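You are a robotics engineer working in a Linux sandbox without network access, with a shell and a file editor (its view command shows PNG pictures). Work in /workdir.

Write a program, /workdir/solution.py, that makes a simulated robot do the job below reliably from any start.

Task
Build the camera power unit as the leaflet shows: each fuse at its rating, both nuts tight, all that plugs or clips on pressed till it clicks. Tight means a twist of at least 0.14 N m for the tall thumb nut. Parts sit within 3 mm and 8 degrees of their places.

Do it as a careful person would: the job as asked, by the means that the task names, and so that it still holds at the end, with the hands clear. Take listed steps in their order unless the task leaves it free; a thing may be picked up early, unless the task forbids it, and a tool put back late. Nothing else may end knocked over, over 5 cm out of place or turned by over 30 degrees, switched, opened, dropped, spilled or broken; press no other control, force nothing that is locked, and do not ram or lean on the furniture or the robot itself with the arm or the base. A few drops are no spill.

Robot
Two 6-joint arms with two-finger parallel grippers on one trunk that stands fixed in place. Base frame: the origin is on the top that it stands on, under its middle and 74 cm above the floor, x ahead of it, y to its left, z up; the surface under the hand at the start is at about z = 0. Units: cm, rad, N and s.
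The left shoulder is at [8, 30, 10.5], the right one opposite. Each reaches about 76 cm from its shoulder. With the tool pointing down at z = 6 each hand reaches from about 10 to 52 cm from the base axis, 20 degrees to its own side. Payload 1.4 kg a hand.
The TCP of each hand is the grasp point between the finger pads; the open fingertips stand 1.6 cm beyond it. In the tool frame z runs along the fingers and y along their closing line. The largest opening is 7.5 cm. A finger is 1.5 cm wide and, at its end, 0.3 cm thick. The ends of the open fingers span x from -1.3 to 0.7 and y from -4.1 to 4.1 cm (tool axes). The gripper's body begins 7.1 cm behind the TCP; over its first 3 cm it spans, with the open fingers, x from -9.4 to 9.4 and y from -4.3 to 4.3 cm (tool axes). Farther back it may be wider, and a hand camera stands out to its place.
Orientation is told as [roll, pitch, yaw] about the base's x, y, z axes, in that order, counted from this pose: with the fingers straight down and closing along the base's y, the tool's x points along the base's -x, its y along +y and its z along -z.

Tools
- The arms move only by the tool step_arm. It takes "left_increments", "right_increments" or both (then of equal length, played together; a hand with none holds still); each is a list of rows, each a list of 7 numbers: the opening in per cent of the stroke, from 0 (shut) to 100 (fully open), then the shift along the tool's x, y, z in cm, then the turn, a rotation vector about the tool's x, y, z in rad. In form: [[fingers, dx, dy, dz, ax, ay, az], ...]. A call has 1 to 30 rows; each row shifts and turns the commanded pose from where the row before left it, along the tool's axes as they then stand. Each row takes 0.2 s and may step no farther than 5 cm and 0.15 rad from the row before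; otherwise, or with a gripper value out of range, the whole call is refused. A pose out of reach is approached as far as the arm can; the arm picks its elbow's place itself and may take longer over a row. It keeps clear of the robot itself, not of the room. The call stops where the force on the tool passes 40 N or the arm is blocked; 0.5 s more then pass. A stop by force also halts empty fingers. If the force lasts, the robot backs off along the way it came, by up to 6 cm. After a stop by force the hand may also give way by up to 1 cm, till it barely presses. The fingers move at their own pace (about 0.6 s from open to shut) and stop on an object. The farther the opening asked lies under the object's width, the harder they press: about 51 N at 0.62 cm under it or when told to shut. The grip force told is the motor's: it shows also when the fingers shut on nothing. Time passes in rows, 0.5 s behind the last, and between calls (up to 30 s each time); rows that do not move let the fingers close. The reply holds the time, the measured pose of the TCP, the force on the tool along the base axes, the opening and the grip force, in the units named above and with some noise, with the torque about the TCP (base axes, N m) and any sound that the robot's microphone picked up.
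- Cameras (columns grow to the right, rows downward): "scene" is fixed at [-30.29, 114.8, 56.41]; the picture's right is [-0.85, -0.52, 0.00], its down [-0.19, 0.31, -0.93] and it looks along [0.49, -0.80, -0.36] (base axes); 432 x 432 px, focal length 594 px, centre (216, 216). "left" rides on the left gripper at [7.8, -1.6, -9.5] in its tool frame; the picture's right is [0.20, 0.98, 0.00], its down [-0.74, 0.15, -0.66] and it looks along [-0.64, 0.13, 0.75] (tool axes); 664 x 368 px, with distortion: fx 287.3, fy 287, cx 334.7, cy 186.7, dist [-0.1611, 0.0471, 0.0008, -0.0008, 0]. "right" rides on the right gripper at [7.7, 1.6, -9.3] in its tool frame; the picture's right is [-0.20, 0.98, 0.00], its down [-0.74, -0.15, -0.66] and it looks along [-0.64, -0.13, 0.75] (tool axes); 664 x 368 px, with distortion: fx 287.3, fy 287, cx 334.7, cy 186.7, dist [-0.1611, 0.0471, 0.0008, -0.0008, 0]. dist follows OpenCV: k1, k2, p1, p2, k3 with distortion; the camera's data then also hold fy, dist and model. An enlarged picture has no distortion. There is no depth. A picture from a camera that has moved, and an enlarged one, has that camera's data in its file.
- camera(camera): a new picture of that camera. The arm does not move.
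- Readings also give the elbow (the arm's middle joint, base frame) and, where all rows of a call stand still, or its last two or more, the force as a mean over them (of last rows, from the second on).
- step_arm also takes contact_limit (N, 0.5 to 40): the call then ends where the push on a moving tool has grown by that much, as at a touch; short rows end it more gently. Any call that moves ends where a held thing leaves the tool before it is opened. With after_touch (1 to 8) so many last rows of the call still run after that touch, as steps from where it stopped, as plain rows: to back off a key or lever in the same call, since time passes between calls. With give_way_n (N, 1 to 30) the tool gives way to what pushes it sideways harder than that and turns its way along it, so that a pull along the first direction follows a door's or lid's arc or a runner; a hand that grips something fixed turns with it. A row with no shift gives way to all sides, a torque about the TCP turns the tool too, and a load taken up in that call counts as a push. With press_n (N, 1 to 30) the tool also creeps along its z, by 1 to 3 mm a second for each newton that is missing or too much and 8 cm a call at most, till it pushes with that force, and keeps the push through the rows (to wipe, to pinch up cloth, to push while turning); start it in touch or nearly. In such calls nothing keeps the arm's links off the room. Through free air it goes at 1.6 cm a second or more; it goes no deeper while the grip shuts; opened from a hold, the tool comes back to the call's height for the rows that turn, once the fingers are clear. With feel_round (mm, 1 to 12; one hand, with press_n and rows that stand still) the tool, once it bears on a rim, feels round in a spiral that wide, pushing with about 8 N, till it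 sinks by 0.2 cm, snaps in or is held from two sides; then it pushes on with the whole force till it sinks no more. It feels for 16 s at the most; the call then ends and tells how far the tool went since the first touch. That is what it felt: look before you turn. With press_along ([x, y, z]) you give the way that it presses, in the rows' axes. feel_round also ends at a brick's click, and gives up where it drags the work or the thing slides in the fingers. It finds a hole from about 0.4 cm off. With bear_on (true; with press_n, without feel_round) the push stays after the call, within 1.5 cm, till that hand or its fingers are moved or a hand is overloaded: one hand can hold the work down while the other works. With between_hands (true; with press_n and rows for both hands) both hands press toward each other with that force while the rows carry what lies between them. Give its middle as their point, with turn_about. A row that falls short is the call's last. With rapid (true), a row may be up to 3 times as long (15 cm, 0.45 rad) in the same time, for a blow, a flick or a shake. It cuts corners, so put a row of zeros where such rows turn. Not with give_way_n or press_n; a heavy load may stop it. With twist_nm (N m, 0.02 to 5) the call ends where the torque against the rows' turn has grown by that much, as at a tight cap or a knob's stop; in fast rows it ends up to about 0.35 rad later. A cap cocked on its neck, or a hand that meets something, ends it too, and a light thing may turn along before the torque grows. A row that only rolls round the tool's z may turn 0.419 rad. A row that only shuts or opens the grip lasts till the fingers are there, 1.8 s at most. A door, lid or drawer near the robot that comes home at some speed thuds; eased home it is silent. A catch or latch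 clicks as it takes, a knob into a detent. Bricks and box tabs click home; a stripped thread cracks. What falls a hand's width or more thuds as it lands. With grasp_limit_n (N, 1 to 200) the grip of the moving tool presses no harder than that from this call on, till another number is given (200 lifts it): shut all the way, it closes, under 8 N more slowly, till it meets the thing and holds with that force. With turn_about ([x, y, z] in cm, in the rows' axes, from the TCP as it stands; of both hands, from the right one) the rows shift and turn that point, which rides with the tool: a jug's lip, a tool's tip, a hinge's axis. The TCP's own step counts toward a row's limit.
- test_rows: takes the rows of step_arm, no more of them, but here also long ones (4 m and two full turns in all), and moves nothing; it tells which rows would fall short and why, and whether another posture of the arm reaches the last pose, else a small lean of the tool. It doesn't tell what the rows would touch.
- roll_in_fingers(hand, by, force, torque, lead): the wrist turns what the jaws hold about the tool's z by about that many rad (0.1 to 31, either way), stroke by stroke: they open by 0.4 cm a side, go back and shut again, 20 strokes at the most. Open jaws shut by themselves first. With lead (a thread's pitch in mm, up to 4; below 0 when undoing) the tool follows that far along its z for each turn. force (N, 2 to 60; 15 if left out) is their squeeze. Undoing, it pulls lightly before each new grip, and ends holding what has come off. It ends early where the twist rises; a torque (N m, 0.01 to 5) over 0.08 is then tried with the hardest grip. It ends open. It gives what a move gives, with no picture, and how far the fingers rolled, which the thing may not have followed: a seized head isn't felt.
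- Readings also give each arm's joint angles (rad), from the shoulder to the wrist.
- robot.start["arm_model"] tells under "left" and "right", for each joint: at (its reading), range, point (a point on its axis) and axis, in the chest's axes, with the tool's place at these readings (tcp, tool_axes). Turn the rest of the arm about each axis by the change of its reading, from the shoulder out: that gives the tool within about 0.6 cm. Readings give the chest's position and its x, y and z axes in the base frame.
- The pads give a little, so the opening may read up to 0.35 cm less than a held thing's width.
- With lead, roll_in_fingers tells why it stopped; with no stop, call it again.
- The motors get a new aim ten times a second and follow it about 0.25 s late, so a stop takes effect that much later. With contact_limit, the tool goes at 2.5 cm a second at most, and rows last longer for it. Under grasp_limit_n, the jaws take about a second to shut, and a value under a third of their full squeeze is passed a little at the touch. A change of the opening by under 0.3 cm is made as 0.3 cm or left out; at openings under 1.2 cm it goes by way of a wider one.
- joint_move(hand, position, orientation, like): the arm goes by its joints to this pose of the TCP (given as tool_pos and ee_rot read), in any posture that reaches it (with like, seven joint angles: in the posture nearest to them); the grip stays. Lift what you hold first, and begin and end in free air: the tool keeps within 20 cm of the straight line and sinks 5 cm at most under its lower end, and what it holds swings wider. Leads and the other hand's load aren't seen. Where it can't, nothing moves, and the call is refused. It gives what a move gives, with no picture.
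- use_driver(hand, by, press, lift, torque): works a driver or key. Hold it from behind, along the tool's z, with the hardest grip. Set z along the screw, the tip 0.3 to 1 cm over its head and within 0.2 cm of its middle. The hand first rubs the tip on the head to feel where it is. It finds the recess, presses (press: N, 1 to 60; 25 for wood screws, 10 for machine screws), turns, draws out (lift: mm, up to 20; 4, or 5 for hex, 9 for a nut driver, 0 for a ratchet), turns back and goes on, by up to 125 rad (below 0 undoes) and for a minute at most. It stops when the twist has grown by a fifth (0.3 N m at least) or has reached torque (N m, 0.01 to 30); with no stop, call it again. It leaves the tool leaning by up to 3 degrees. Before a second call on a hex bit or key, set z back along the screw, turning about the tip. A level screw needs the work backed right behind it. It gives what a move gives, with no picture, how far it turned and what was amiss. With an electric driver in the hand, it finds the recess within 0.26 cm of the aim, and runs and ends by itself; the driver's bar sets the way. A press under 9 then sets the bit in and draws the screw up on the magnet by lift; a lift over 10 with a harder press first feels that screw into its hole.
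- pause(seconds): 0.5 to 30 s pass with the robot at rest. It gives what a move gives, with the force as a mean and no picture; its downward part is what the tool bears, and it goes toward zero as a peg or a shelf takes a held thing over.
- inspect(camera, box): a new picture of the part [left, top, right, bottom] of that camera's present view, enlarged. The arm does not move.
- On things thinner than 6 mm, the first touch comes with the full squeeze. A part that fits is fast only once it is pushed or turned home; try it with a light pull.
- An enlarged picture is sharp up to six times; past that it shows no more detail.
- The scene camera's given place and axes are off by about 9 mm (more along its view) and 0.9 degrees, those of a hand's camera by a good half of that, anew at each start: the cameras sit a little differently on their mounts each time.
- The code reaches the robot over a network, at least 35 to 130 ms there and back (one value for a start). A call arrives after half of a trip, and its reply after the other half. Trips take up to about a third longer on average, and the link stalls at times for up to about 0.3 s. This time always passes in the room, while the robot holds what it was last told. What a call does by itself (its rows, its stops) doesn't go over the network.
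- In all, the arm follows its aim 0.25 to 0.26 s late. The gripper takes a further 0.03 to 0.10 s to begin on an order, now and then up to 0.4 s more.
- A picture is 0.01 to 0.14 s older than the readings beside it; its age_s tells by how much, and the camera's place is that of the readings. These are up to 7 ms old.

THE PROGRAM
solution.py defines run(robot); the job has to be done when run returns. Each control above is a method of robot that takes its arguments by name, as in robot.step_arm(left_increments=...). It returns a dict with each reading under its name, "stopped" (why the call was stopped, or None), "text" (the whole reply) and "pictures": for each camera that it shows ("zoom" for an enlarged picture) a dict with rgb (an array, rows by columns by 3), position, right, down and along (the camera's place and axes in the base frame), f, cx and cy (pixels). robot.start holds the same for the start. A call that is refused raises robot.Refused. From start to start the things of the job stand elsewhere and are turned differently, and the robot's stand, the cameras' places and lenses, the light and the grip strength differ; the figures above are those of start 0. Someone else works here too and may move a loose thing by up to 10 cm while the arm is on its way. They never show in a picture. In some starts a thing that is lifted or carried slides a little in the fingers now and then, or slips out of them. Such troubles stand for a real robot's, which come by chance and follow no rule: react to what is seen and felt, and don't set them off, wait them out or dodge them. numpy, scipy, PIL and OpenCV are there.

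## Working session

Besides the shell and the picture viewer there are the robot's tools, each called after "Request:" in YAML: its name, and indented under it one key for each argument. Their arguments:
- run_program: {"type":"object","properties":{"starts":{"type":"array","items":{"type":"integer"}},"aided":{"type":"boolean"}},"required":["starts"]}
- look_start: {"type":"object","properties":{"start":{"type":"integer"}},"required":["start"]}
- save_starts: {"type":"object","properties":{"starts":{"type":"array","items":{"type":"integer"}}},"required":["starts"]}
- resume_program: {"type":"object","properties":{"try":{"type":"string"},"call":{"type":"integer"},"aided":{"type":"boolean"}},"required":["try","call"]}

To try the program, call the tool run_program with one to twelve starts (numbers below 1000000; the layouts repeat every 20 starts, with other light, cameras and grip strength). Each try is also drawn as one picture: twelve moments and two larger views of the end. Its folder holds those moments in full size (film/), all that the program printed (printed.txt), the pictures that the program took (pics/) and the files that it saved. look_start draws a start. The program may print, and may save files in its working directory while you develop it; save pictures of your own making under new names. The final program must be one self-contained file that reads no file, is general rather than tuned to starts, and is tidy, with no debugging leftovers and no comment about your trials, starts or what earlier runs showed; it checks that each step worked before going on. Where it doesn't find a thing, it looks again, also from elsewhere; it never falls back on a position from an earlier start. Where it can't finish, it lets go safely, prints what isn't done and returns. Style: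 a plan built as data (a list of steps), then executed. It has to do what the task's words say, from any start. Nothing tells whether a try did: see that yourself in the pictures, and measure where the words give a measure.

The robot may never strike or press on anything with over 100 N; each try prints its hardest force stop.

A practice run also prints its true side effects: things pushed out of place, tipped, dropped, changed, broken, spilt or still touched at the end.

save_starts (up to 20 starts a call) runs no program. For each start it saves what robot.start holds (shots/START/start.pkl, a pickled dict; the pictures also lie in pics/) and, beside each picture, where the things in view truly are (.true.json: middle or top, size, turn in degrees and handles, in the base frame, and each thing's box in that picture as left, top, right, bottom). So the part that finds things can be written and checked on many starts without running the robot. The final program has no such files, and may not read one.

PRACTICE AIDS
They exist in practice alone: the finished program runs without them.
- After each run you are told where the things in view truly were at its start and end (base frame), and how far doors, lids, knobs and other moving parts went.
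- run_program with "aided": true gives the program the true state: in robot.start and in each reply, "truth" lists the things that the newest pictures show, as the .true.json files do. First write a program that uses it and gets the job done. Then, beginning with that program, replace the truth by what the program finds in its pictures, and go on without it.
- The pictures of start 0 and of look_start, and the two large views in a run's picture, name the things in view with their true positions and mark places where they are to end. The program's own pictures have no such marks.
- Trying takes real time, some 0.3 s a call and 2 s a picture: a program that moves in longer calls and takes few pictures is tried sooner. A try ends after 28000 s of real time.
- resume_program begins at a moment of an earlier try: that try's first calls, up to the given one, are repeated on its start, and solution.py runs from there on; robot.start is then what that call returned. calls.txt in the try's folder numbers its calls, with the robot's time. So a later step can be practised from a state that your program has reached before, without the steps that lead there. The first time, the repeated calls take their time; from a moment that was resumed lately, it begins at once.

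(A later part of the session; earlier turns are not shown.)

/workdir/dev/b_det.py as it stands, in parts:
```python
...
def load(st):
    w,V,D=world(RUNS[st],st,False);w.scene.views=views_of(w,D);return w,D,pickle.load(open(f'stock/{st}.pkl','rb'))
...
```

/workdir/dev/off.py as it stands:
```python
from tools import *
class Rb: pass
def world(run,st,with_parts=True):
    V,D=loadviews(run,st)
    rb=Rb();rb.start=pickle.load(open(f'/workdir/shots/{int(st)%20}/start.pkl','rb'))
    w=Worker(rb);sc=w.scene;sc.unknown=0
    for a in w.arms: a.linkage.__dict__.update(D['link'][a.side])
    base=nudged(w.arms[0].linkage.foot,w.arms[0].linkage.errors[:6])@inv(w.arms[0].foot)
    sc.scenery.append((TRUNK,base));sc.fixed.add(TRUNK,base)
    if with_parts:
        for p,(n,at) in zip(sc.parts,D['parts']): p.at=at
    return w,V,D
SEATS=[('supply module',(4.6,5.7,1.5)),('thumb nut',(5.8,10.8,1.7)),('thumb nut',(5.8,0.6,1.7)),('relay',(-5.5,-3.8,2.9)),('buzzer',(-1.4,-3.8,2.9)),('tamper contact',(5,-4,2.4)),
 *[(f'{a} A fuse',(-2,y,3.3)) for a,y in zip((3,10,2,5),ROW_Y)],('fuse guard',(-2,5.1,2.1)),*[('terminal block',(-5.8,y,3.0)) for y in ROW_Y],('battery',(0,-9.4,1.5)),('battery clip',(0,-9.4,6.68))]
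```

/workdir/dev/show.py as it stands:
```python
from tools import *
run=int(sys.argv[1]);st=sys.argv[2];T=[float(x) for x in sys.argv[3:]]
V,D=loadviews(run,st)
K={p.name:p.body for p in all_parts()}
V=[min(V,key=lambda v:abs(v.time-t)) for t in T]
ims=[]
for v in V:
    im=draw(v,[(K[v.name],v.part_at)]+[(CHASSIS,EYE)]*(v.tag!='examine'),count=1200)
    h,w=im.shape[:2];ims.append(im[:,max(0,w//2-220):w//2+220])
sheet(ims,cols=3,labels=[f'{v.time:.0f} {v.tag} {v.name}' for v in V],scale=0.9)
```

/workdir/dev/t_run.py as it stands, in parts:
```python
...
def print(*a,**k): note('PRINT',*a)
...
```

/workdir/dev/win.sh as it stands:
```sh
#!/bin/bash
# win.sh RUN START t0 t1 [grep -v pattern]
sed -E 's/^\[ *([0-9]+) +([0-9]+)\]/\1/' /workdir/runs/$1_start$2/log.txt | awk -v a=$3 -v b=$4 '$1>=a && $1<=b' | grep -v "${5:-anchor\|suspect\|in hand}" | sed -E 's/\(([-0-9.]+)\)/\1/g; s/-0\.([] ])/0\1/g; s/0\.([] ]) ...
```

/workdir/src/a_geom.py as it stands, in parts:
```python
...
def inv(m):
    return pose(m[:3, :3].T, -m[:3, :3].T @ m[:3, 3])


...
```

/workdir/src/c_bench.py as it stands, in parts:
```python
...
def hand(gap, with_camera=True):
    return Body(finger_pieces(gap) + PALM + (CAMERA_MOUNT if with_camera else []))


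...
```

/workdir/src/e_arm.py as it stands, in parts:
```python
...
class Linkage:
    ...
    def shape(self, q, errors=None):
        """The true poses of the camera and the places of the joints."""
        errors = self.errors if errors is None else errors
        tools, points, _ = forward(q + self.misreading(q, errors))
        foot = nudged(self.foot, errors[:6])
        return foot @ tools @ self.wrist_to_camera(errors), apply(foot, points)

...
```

```bash
cd /workdir; rm -f v/*.png; cat dev/pics.py; python3 dev/pics.py 26 232 481 504 660 677; grep -h "said" runs/026_start232/log.txt | grep "passed" | cut -c1-20,120-330 | sed -n '5,13p'
```

```text
# pics.py RUN START t1 t2 ... : the run's own pictures nearest to these sim times (zoom unless time is negative)
from tools import *
import glob
d=f'/workdir/runs/{int(sys.argv[1]):03d}_start{sys.argv[2]}'
calls=[l.split() for l in open(d+'/calls.txt')]
calls=[(int(c[0]),float(c[1]),c[3]) for c in calls if len(c)>3 and c[3] in('inspect','camera')]
files=sorted(glob.glob(d+'/pics/*.png'),key=lambda f:int(f.split('/')[-1].split('_')[0]))
files=[f for f in files if not f.split('/')[-1].startswith('000')]
byno={int(f.split('/')[-1].split('_')[0]):f for f in files}
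ims=[];L=[]
for t in map(float,sys.argv[3:]):
    k=min((i for i,c in enumerate(calls) if (c[2]=='inspect')==(t>0)),key=lambda i:abs(calls[i][1]-abs(t)))
    f=byno.get(calls[k][0]) or files[k]
    im=cv2.imread(f)[::-1,::-1,::-1];h,w=im.shape[:2]
    ims.append(np.ascontiguousarray(im[:,max(0,w//2-220):w//2+220] if t>0 else cv2.resize(im,None,fx=.66,fy=.66)));L.append(f'{calls[k][1]:.0f} {f.split("/")[-1]}')
sheet(ims,cols=3,labels=L,scale=0.85)
[ 488 1058] said rig from after the stop); the commanded pose is now the measured one
[ 493 1075] said rig from after the stop); the commanded pose is now the measured one
[ 498 1091] said rig from after the stop); the commanded pose is now the measured one
[1353 3318] said lefom after the stop) (hand on the other arm); the commanded pose is now the measured one
[1355 3320] said lefom after the stop) (hand on the other arm); the commanded pose is now the measured one
[1356 3322] said lefom after the stop) (hand on the other arm); the commanded pose is now the measured one
[1358 3324] said lefom after the stop) (hand on the other arm); the commanded pose is now the measured one
[1360 3326] said lefom after the stop) (hand on the other arm); the commanded pose is now the measured one
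[1362 3329] said rigfrom after the stop) (hand on the other arm); the commanded pose is now the measured one
```

View /workdir/v/a.png

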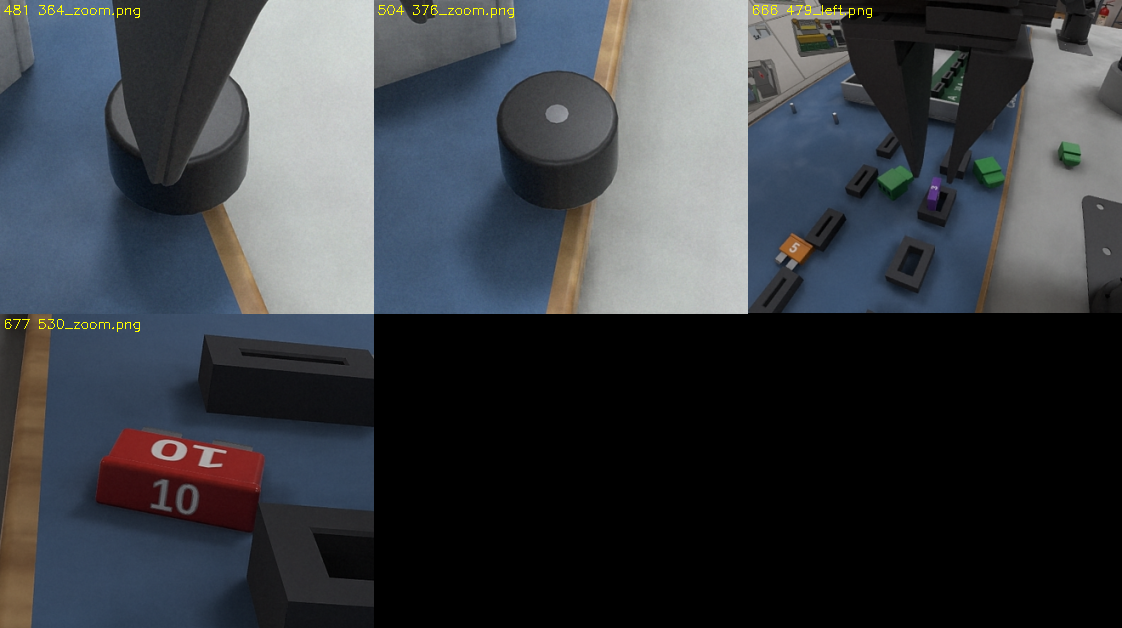

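```bash
cd /workdir/dev; rm -f ../v/*.png; cat > t.py <<'E'
from off import *
w,V,D=world(26,232)
v=min(V,key=lambda v:abs(v.time-481));print(v.time,v.tag,v.q,v.gap);print(v.hand.round(2));print(v.part_at.round(2));print((inv(v.hand)@v.part_at).round(2))
a=w.arms[1];print(a.low,a.high)
E
python3 t.py; python3 show.py 26 232 474 481 504; sed -n '325,345p' ../runs/026_start232/calls.txt | tr '\n' ';'
```

```text
480.6 sight [-0.042  0.067  1.954  1.041  0.074 -0.065] 3.21
[[ -1.    -0.     0.05   5.63]
 [  0.     0.99   0.12 -32.79]
 [ -0.05   0.12  -0.99   7.29]
 [  0.     0.     0.     1.  ]]
[[  0.01   1.    -0.01   8.39]
 [ -1.     0.01   0.   -35.47]
 [  0.     0.01   1.     1.33]
 [  0.     0.     0.     1.  ]]
[[-0.02 -1.   -0.04 -2.45]
 [-0.99  0.01  0.12 -3.37]
 [-0.12  0.04 -0.99  5.74]
 [ 0.    0.    0.    1.  ]]
[-2.3   -1.536  0.44  -1.536 -1.536 -2.059] [2.3   2.059 3.054 1.536 1.536 2.059]
325 477.0 s step_arm;326 480.6 s step_arm;327 480.7 s camera;328 481.0 s inspect;329 482.2 s step_arm;330 483.5 s step_arm;331 488.5 s step_arm;332 493.4 s step_arm;333 498.3 s step_arm;334 499.7 s step_arm;335 500.7 s step_arm;336 501.8 s step_arm;337 503.6 s step_arm;338 503.6 s camera;339 503.9 s inspect;340 505.9 s step_arm;341 507.5 s step_arm;342 507.5 s camera;343 507.8 s inspect;344 508.7 s step_arm;345 509.4 s step_arm;
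```

View /workdir/v/a.png

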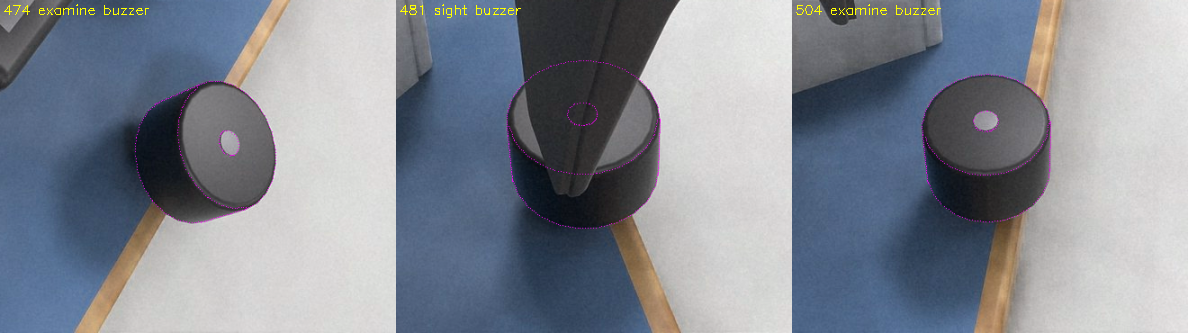

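```bash
cd /workdir; ls runs/026_start232/pics | head -5; ls runs/026_start232/film | head -20; python3 - <<'E'
import cv2,glob,numpy as np
d='/workdir/runs/026_start232/'
f=sorted(glob.glob(d+'film/*'))
ims=[cv2.imread(d+'pics/000_scene.png')]+[cv2.imread(x) for x in f[2:4]]
print([i.shape for i in ims])
ims=[cv2.resize(i,(int(i.shape[1]*520/i.shape[0]),520)) for i in ims]
cv2.imwrite('v/a.png',np.hstack(ims))
E
```

```text
000_left.json
000_left.png
000_right.json
000_right.png
000_scene.json
00_0s.png
01_59s.png
02_146s.png
03_224s.png
04_344s.png
05_530s.png
06_816s.png
07_1061s.png
08_1304s.png
09_1525s.png
10_1886s.png
11_2255s.png
[(432, 432, 3), (400, 640, 3), (400, 640, 3)]
```

View /workdir/v/a.png

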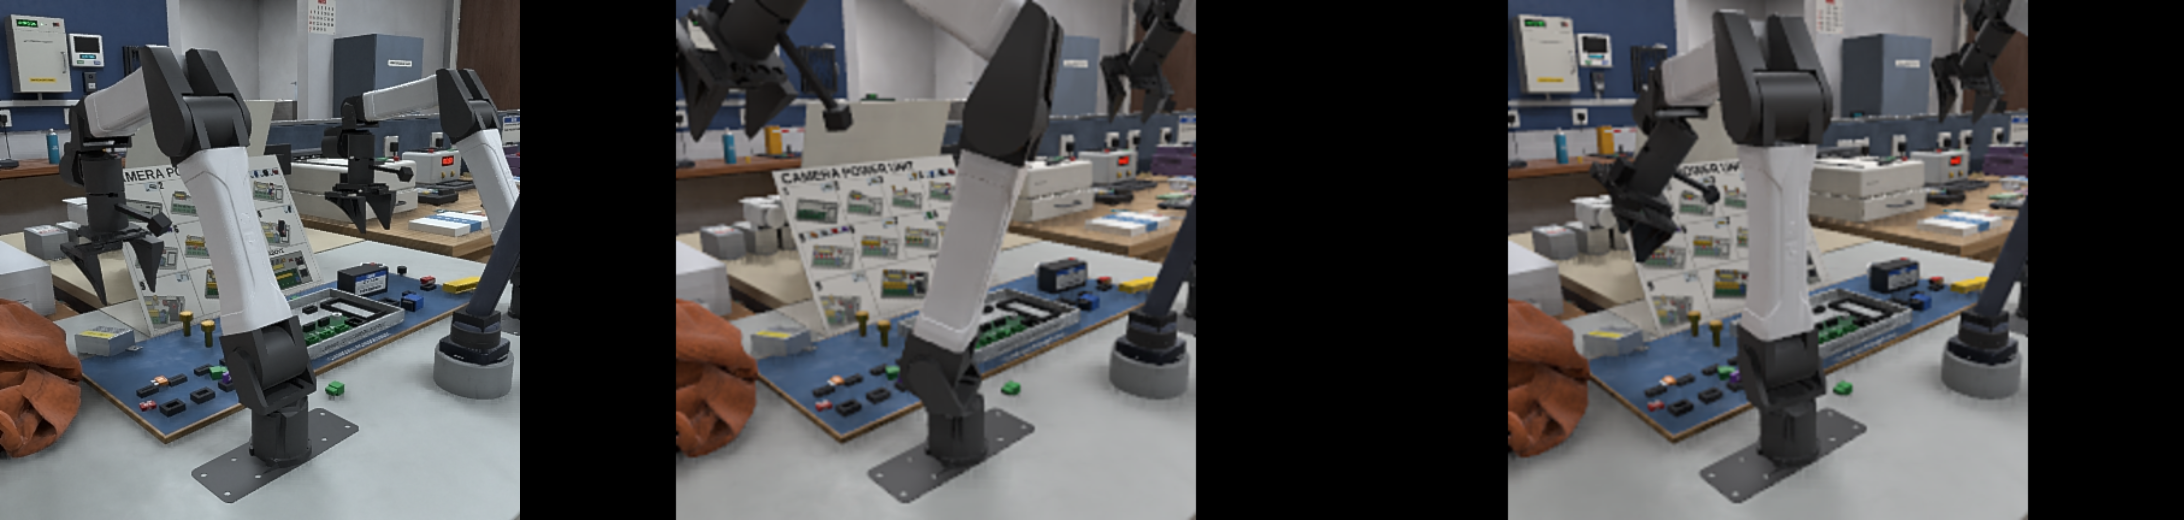

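```bash
cd /workdir; python3 - <<'E'
import cv2,glob,numpy as np,json
d='/workdir/runs/026_start232/'
f=sorted(glob.glob(d+'pics/*_right.png'),key=lambda f:int(f.split('/')[-1].split('_')[0]))
g=[x for x in f if 355<int(x.split('/')[-1].split('_')[0])<380];print(g)
ims=[cv2.imread(x)[::-1,::-1] for x in g[:3]]+[cv2.resize(cv2.imread(d+'film/05_530s.png'),(664,368))]
cv2.imwrite('v/a.png',np.vstack([np.hstack(ims[:2]),np.hstack(ims[-2:])]))
for x in g: print(json.load(open(x[:-4]+'.json'))['position'])
E
W=200 dev/win.sh 026 232 345 469 "suspect\|in hand\|line up\|anchor" | cut -c1-110 | tail -42
```

```text
['/workdir/runs/026_start232/pics/358_right.png', '/workdir/runs/026_start232/pics/363_right.png', '/workdir/runs/026_start232/pics/375_right.png', '/workdir/runs/026_start232/pics/379_right.png']
[23.62, -25.32, 18.17]
[23.39, -29.37, 16.29]
[23.85, -34.98, 16.83]
[25.58, -31.26, 13.15]
381 said right stopped in row 1 (right hand): the force on the tool passed its limit at 48 N (the readings are
385 lined up [ .04 .18 1.07 .01 -.01 .01]
386 bear .97 0 .0 -> [ .05 .11 1.82 .01 -.01 0] [-11.4, -.1, 31.5]
388 bear 1.32 0 .3 -> [ .09 .22 1.75 .01 -.02 .01] [-11.8, -1.4, 25.3]
391 bear 1.25 0 .55 -> [ .21 .14 1.68 0 -.02 0] [-13.7, 1.3, 28.7]
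391 stands at [ .05 .26 1.71 0 -.02 0] miss 1.15 sight [ .07 -.12 .99] rest .0
397 said right stopped in row 2 (right hand): the force on the tool passed its limit at 41 N (the readings are
397 lined up [-.24 .52 1.93 .05 -.01 .01]
400 bear 1.83 0 .0 -> [-.38 .33 2.18 .03 0 .01] [-10.8, .7, 25.0]
401 bear 1.33 0 .0 -> [-.39 .33 2.14 .03 0 .01] [-10.7, -.6, 29.7]
403 bear 1.64 0 .3 -> [-.26 .34 2.15 .03 0 .01] [-14.4, 2.7, 27.0]
406 bear 1.65 0 .55 -> [-.26 .35 2.02 .03 -.02 .01] [-15.2, .4, 25.5]
406 stands at [-.3 .45 2.09 .03 -.02 .01] miss 1.61 sight [ .08 -.14 .99] rest .0
411 said right stopped in row 1 (right hand): the force on the tool passed its limit at 44 N (the readings are
414 lined up [-.61 -.02 -.09 .02 .08 -.04]
415 bear -.19 0 .0 -> [-.51 .25 .6 .05 .07 -.04] [-4.4, -7.9, 20.7]
418 bear .1 0 .3 -> [-.48 .37 .61 .05 .05 -.04] [-5.4, -7.6, 16.7]
421 bear .11 0 .55 -> [-.42 .39 .61 .05 .05 -.03] [-6.3, -9.5, 17.0]
421 stands at [-.53 .19 .56 -.02 .06 -.05] miss .61 sight [ .14 -.15 .98] rest .0
426 lined up [-.36 -.14 -.16 -.01 .02 0]
428 bear -.26 0 .0 -> [-.37 0 .5 .01 .02 0] [-1.2, -7.3, 11.7]
431 bear .0 0 .3 -> [-.23 .12 .58 .02 0 0] [-5.9, .6, 5.7]
434 bear .08 0 .55 -> [ .13 -.11 .04 -.01 -.02 0] [-4.0, .6, 4.7]
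434 stands at [0 .02 0 0 -.02 0] miss .0 sight [ .07 -.16 .99] rest .0
434 bear .0 1 .0 -> [ .05 -.13 -.07 -.01 -.01 0] [-1.7, .4, 5.0]
436 sight relay .52 655 [.03 .21 .25] [.01 .01 0]
436 left at [ .07 .09 .17 0 0 0] seated False
436 plan relay (1.55, [('r', True, .62, .62)])
444 sight relay .38 828 [ .05 -.15 -.03] [0 .01 0]
449 at part [-.11 .12 .11 0 0 0] [.4, 1.5, 3.8]
450 gripped 2.06 2.08 50.9
460 lined up [0 .04 .01 0 0 0]
461 bear .0 0 .0 -> [ .05 -.07 .54 0 0 0] [1.4, 2.5, 3.6]
461 stands at [ .02 .01 .52 0 0 0] miss .03 sight [-.77 .12 .63] rest .4
463 pushed 9 0 [.03 0 .49] [ .01 0 0] [-.5, 3.0, 7.5]
464 pushed 16 0 [.03 0 .33] [ .01 0 -.01] [.0, 1.6, 15.0]
466 said right heard: snap
466 pushed 22 0 [-.14 -.04 -.06] [ .01 .01 0] [-.9, -1.5, 19.7]
469 sight relay .35 850 [.09 .01 .02] [ 0 .01 0]
469 left at [ .03 0 .01 .01 .01 -.01] seated True
469 OK relay 0 399
469 ===== buzzer call 321
```

View /workdir/v/a.png

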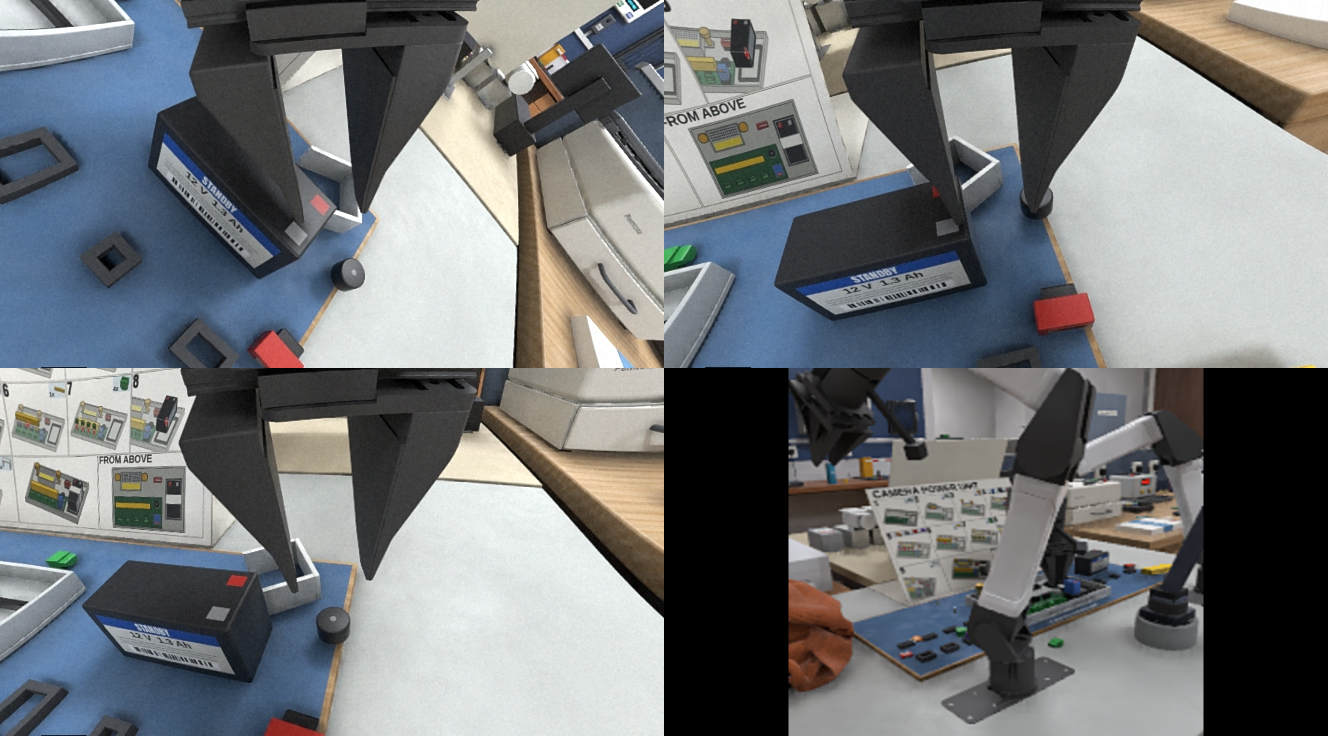

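```bash
cd /workdir; grep "stock supply\|STOCK" runs/026_start223/log.txt | cut -c1-100; dev/win.sh 026 223 140 200 "suspect\|anchor"; dev/win.sh 026 223 1524 1730 "suspect\|anchor\|line up\|examine"|cut -c1-110; dev/win.sh 026 231 885 985 "suspect\|anchor\|line up"|cut -c1-110
```

```text
[ 97 147] stock supply module 0.88 [16.93 28.75 2.18]
[ 145 244] STOCK wrong supply module [17.37 28.94 1.55]
145 examine 2 A fuse [1.13, .97, .91] [1.47, 1.04, 1.02] .43 .0
145 OFF examine [-.1 .14 .29] tilt 0
145 STOCK wrong supply module [17.37 28.94 1.55]
152 ratings [.86 .93 .85 .56 .45 .49 .49 .93 .95 .85 .75 .53 .76 .86 .94 .55] .16083508729934692
152 ===== supply module call 72
152 plan supply module (4.26, [('l', False, .6, .51), ('l', True, .87, .87)])
162 sight supply module .43 873 [-.09 -.02 .29] [ .01 .02 0]
162 OFF sight [ .38 .23 -.36] tilt 7
168 at part [ .24 -.35 .28 .01 .01 0] [4.0, -2.4, 2.5]
169 gripped 2.76 5.09 54.3
171 PRINT supply module: the grip missed it
175 examine supply module [.42, .4, .36] [.44, .44, .37] .0 .06
175 OFF examine [1. 1.5 .14] tilt 90
179 examine supply module [.83, .83, .66] [.55, .48, .41, .39] .08 .24
179 OFF examine [ .08 -.43 -.57] tilt 90
196 examine supply module [.52, .35, .27] [.69, .67, .63, .1] .02 .09
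196 OFF examine [14.47 5.86 -.17] tilt 90
1524 sight terminal block .37 760 [.03 .05 .03] [0 .02 .01]
1524 left at [ .05 0 .12 0 .02 0] seated True
1524 OK terminal block 0 149
1524 ===== terminal block call 1048
1529 plan terminal block (8.55, [('l', False, .8, .8), ('l', True, 1.0, .02), ('l', True, .8, .8)])
1529 with handover 7.07 2
1550 sight terminal block .44 674 [0 .05 0] [-.01 -.01 .01]
1554 at part [ .03 -.02 .14 0 0 0] [-7.4, 6.1, -.8]
1555 gripped 2.21 2.2960000000000003 55.0
1556 in hand terminal block .29 467 [ 0 -.04 0] [-.01 .01 .01] gap 2.21
1562 in hand terminal block .32 466 [-.01 0 .01] [0 -.01 0] gap 2.21
1570 sight terminal block .17 570 [-.07 -.11 -.06] [-.02 .01 0]
1570 PRINT terminal block: the other hand did not see it
1582 in hand terminal block .29 464 [ 0 0 -.01] [0 .01 0] gap 2.21
1588 sight terminal block .41 643 [.08 .1 .07] [-.01 -.01 .01]
1588 left at [ .05 -.01 .1 .01 0 -.01] seated False
1598 plan terminal block (8.54, [('l', False, .8, .8), ('l', True, 1.0, .02), ('l', True, .8, .8)])
1598 with handover 7.34 2
1618 sight terminal block .51 624 [ .03 0 -.03] [-.01 0 0]
1623 at part [ .06 -.02 .32 0 0 0] [2.5, -1.2, 1.4]
1624 gripped 2.21 2.2960000000000003 54.8
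1625 in hand terminal block .29 470 [-.02 -.02 .08] [ 0 -.03 0] gap 2.21
1631 in hand terminal block .28 416 [-.01 .02 .01] [ .01 0 0] gap 2.21
1637 sight terminal block .18 575 [-.04 -.19 .07] [-.01 .01 .01]
1637 PRINT terminal block: the other hand did not see it
1647 in hand terminal block .22 473 [-.01 -.02 0] [-.01 .02 0] gap 2.21
1653 sight terminal block .36 627 [ .12 -.12 .06] [0 .01 .01]
1653 left at [ .01 .11 .16 .01 0 0] seated False
1663 plan terminal block (8.48, [('l', False, .87, .87), ('l', True, 1.0, .02), ('l', True, .8, .8)])
1663 with handover 6.86 2
1679 sight terminal block .48 528 [ .04 -.05 -.01] [ .01 0 -.02]
1684 at part [ .13 -.05 .02 0 0 0] [.4, .9, 2.4]
1685 gripped 2.19 2.2960000000000003 55.4
1686 in hand terminal block .34 361 [.06 0 .06] [ .02 -.03 .01] gap 2.19
1690 in hand terminal block .3 358 [0 0 0] [0 0 .01] gap 2.19
1697 sight terminal block .21 522 [-.07 .02 .02] [-.02 -.02 .02]
1708 gripped 1.77 1.64 54.6
1708 said right heard: thud
1710 in hand terminal block .04 592 [-.07 -.09 .03] [0 .08 0] gap 1.77
1710 OFF hand [ 5.31 6.33 15.36] tilt 180
1726 PRINT terminal block: it slipped out of the fingers
885 sight terminal block .34 683 [-.15 .03 .13] [ .01 .03 -.01]
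885 left at [-.05 .05 0 .01 .03 -.01] seated True
885 OK terminal block 0 167
885 ===== terminal block call 725
887 examine terminal block [1.55, 1.23, 1.15] [1.4, 1.06, .96] .44 .65
887 plan terminal block (9.01, [('l', False, .99, .27), ('l', True, .15, .99), ('l', True, .8, .8)])
887 with handover 7.23 2
898 sight terminal block .44 670 [.01 .01 .04] [0 0 .01]
902 at part [ .06 -.07 .22 .01 0 0] [3.5, -3.7, .5]
904 gripped 2.21 2.2960000000000003 59.6
904 in hand terminal block .3 502 [-.01 -.03 .01] [0 .01 0] gap 2.21
907 in hand terminal block .27 473 [0 .05 .01] [ 0 -.01 -.01] gap 2.21
914 sight terminal block .26 548 [ .15 -.16 .05] [-.01 0 0]
924 gripped 1.85 1.64 58.6
925 said left heard: thud
926 in hand terminal block .01 586 [-.01 .05 0] [0 0 0] gap 1.85
926 OFF hand [-6.87 -.01 19.66] tilt 0
942 PRINT terminal block: it slipped out of the fingers
976 examine terminal block [.84, .69, .63] [.67, .6, .57, .48] .07 .58
980 examine terminal block [.97, .96, .84] [.92, .84, .54, .42] .38 -1.23
984 examine terminal block [1.45, 1.3, 1.3] [1.0, .91, .76, .64] .24 -1.76
984 PRINT terminal block: there is no room to grip it or to shove it
```

```bash
cd /workdir; wc -l src/*.py; ls dev
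```

```text
   129 src/a_geom.py
   172 src/b_solid.py
    91 src/c_bench.py
    88 src/c_parts.py
   201 src/d_vision.py
   161 src/d_vision2.py
    30 src/d_vision3.py
   116 src/e_arm.py
   326 src/f_move.py
   210 src/g_scene.py
   290 src/h_grasp.py
   195 src/i_look.py
   411 src/j_hands.py
    31 src/k_job.py
  2451 total
__pycache__
a_play.py
a_play2.py
armerr.py
armfit.py
b_cand.py
b_det.py
b_plan.py
bench.pkl
brief.sh
build.py
cal_bench.py
cal_chassis.py
cal_chassis2.py
cal_chassis3.py
cal_finger.py
cal_parts.py
chassis.pkl
chassis2.pkl
chassis3.pkl
e1.py
e2.py
e3.py
ed.py
ex.py
kin.py
models.py
mont.py
o1
o2
obs.pkl
off.py
p1
p2
parts.json
parts0.json
pics.py
poses.py
poses12.pkl
sec.sh
show.py
sol.py
stock
stock.log
stock.py
t.py
t1.py
t2.py
t3.py
t_aid.py
t_collect.py
t_find.py
t_fric.py
t_fric2.py
t_full.py
t_glide.py
t_plan.py
t_play.py
t_rec.py
t_run.py
tools.py
win.sh
```

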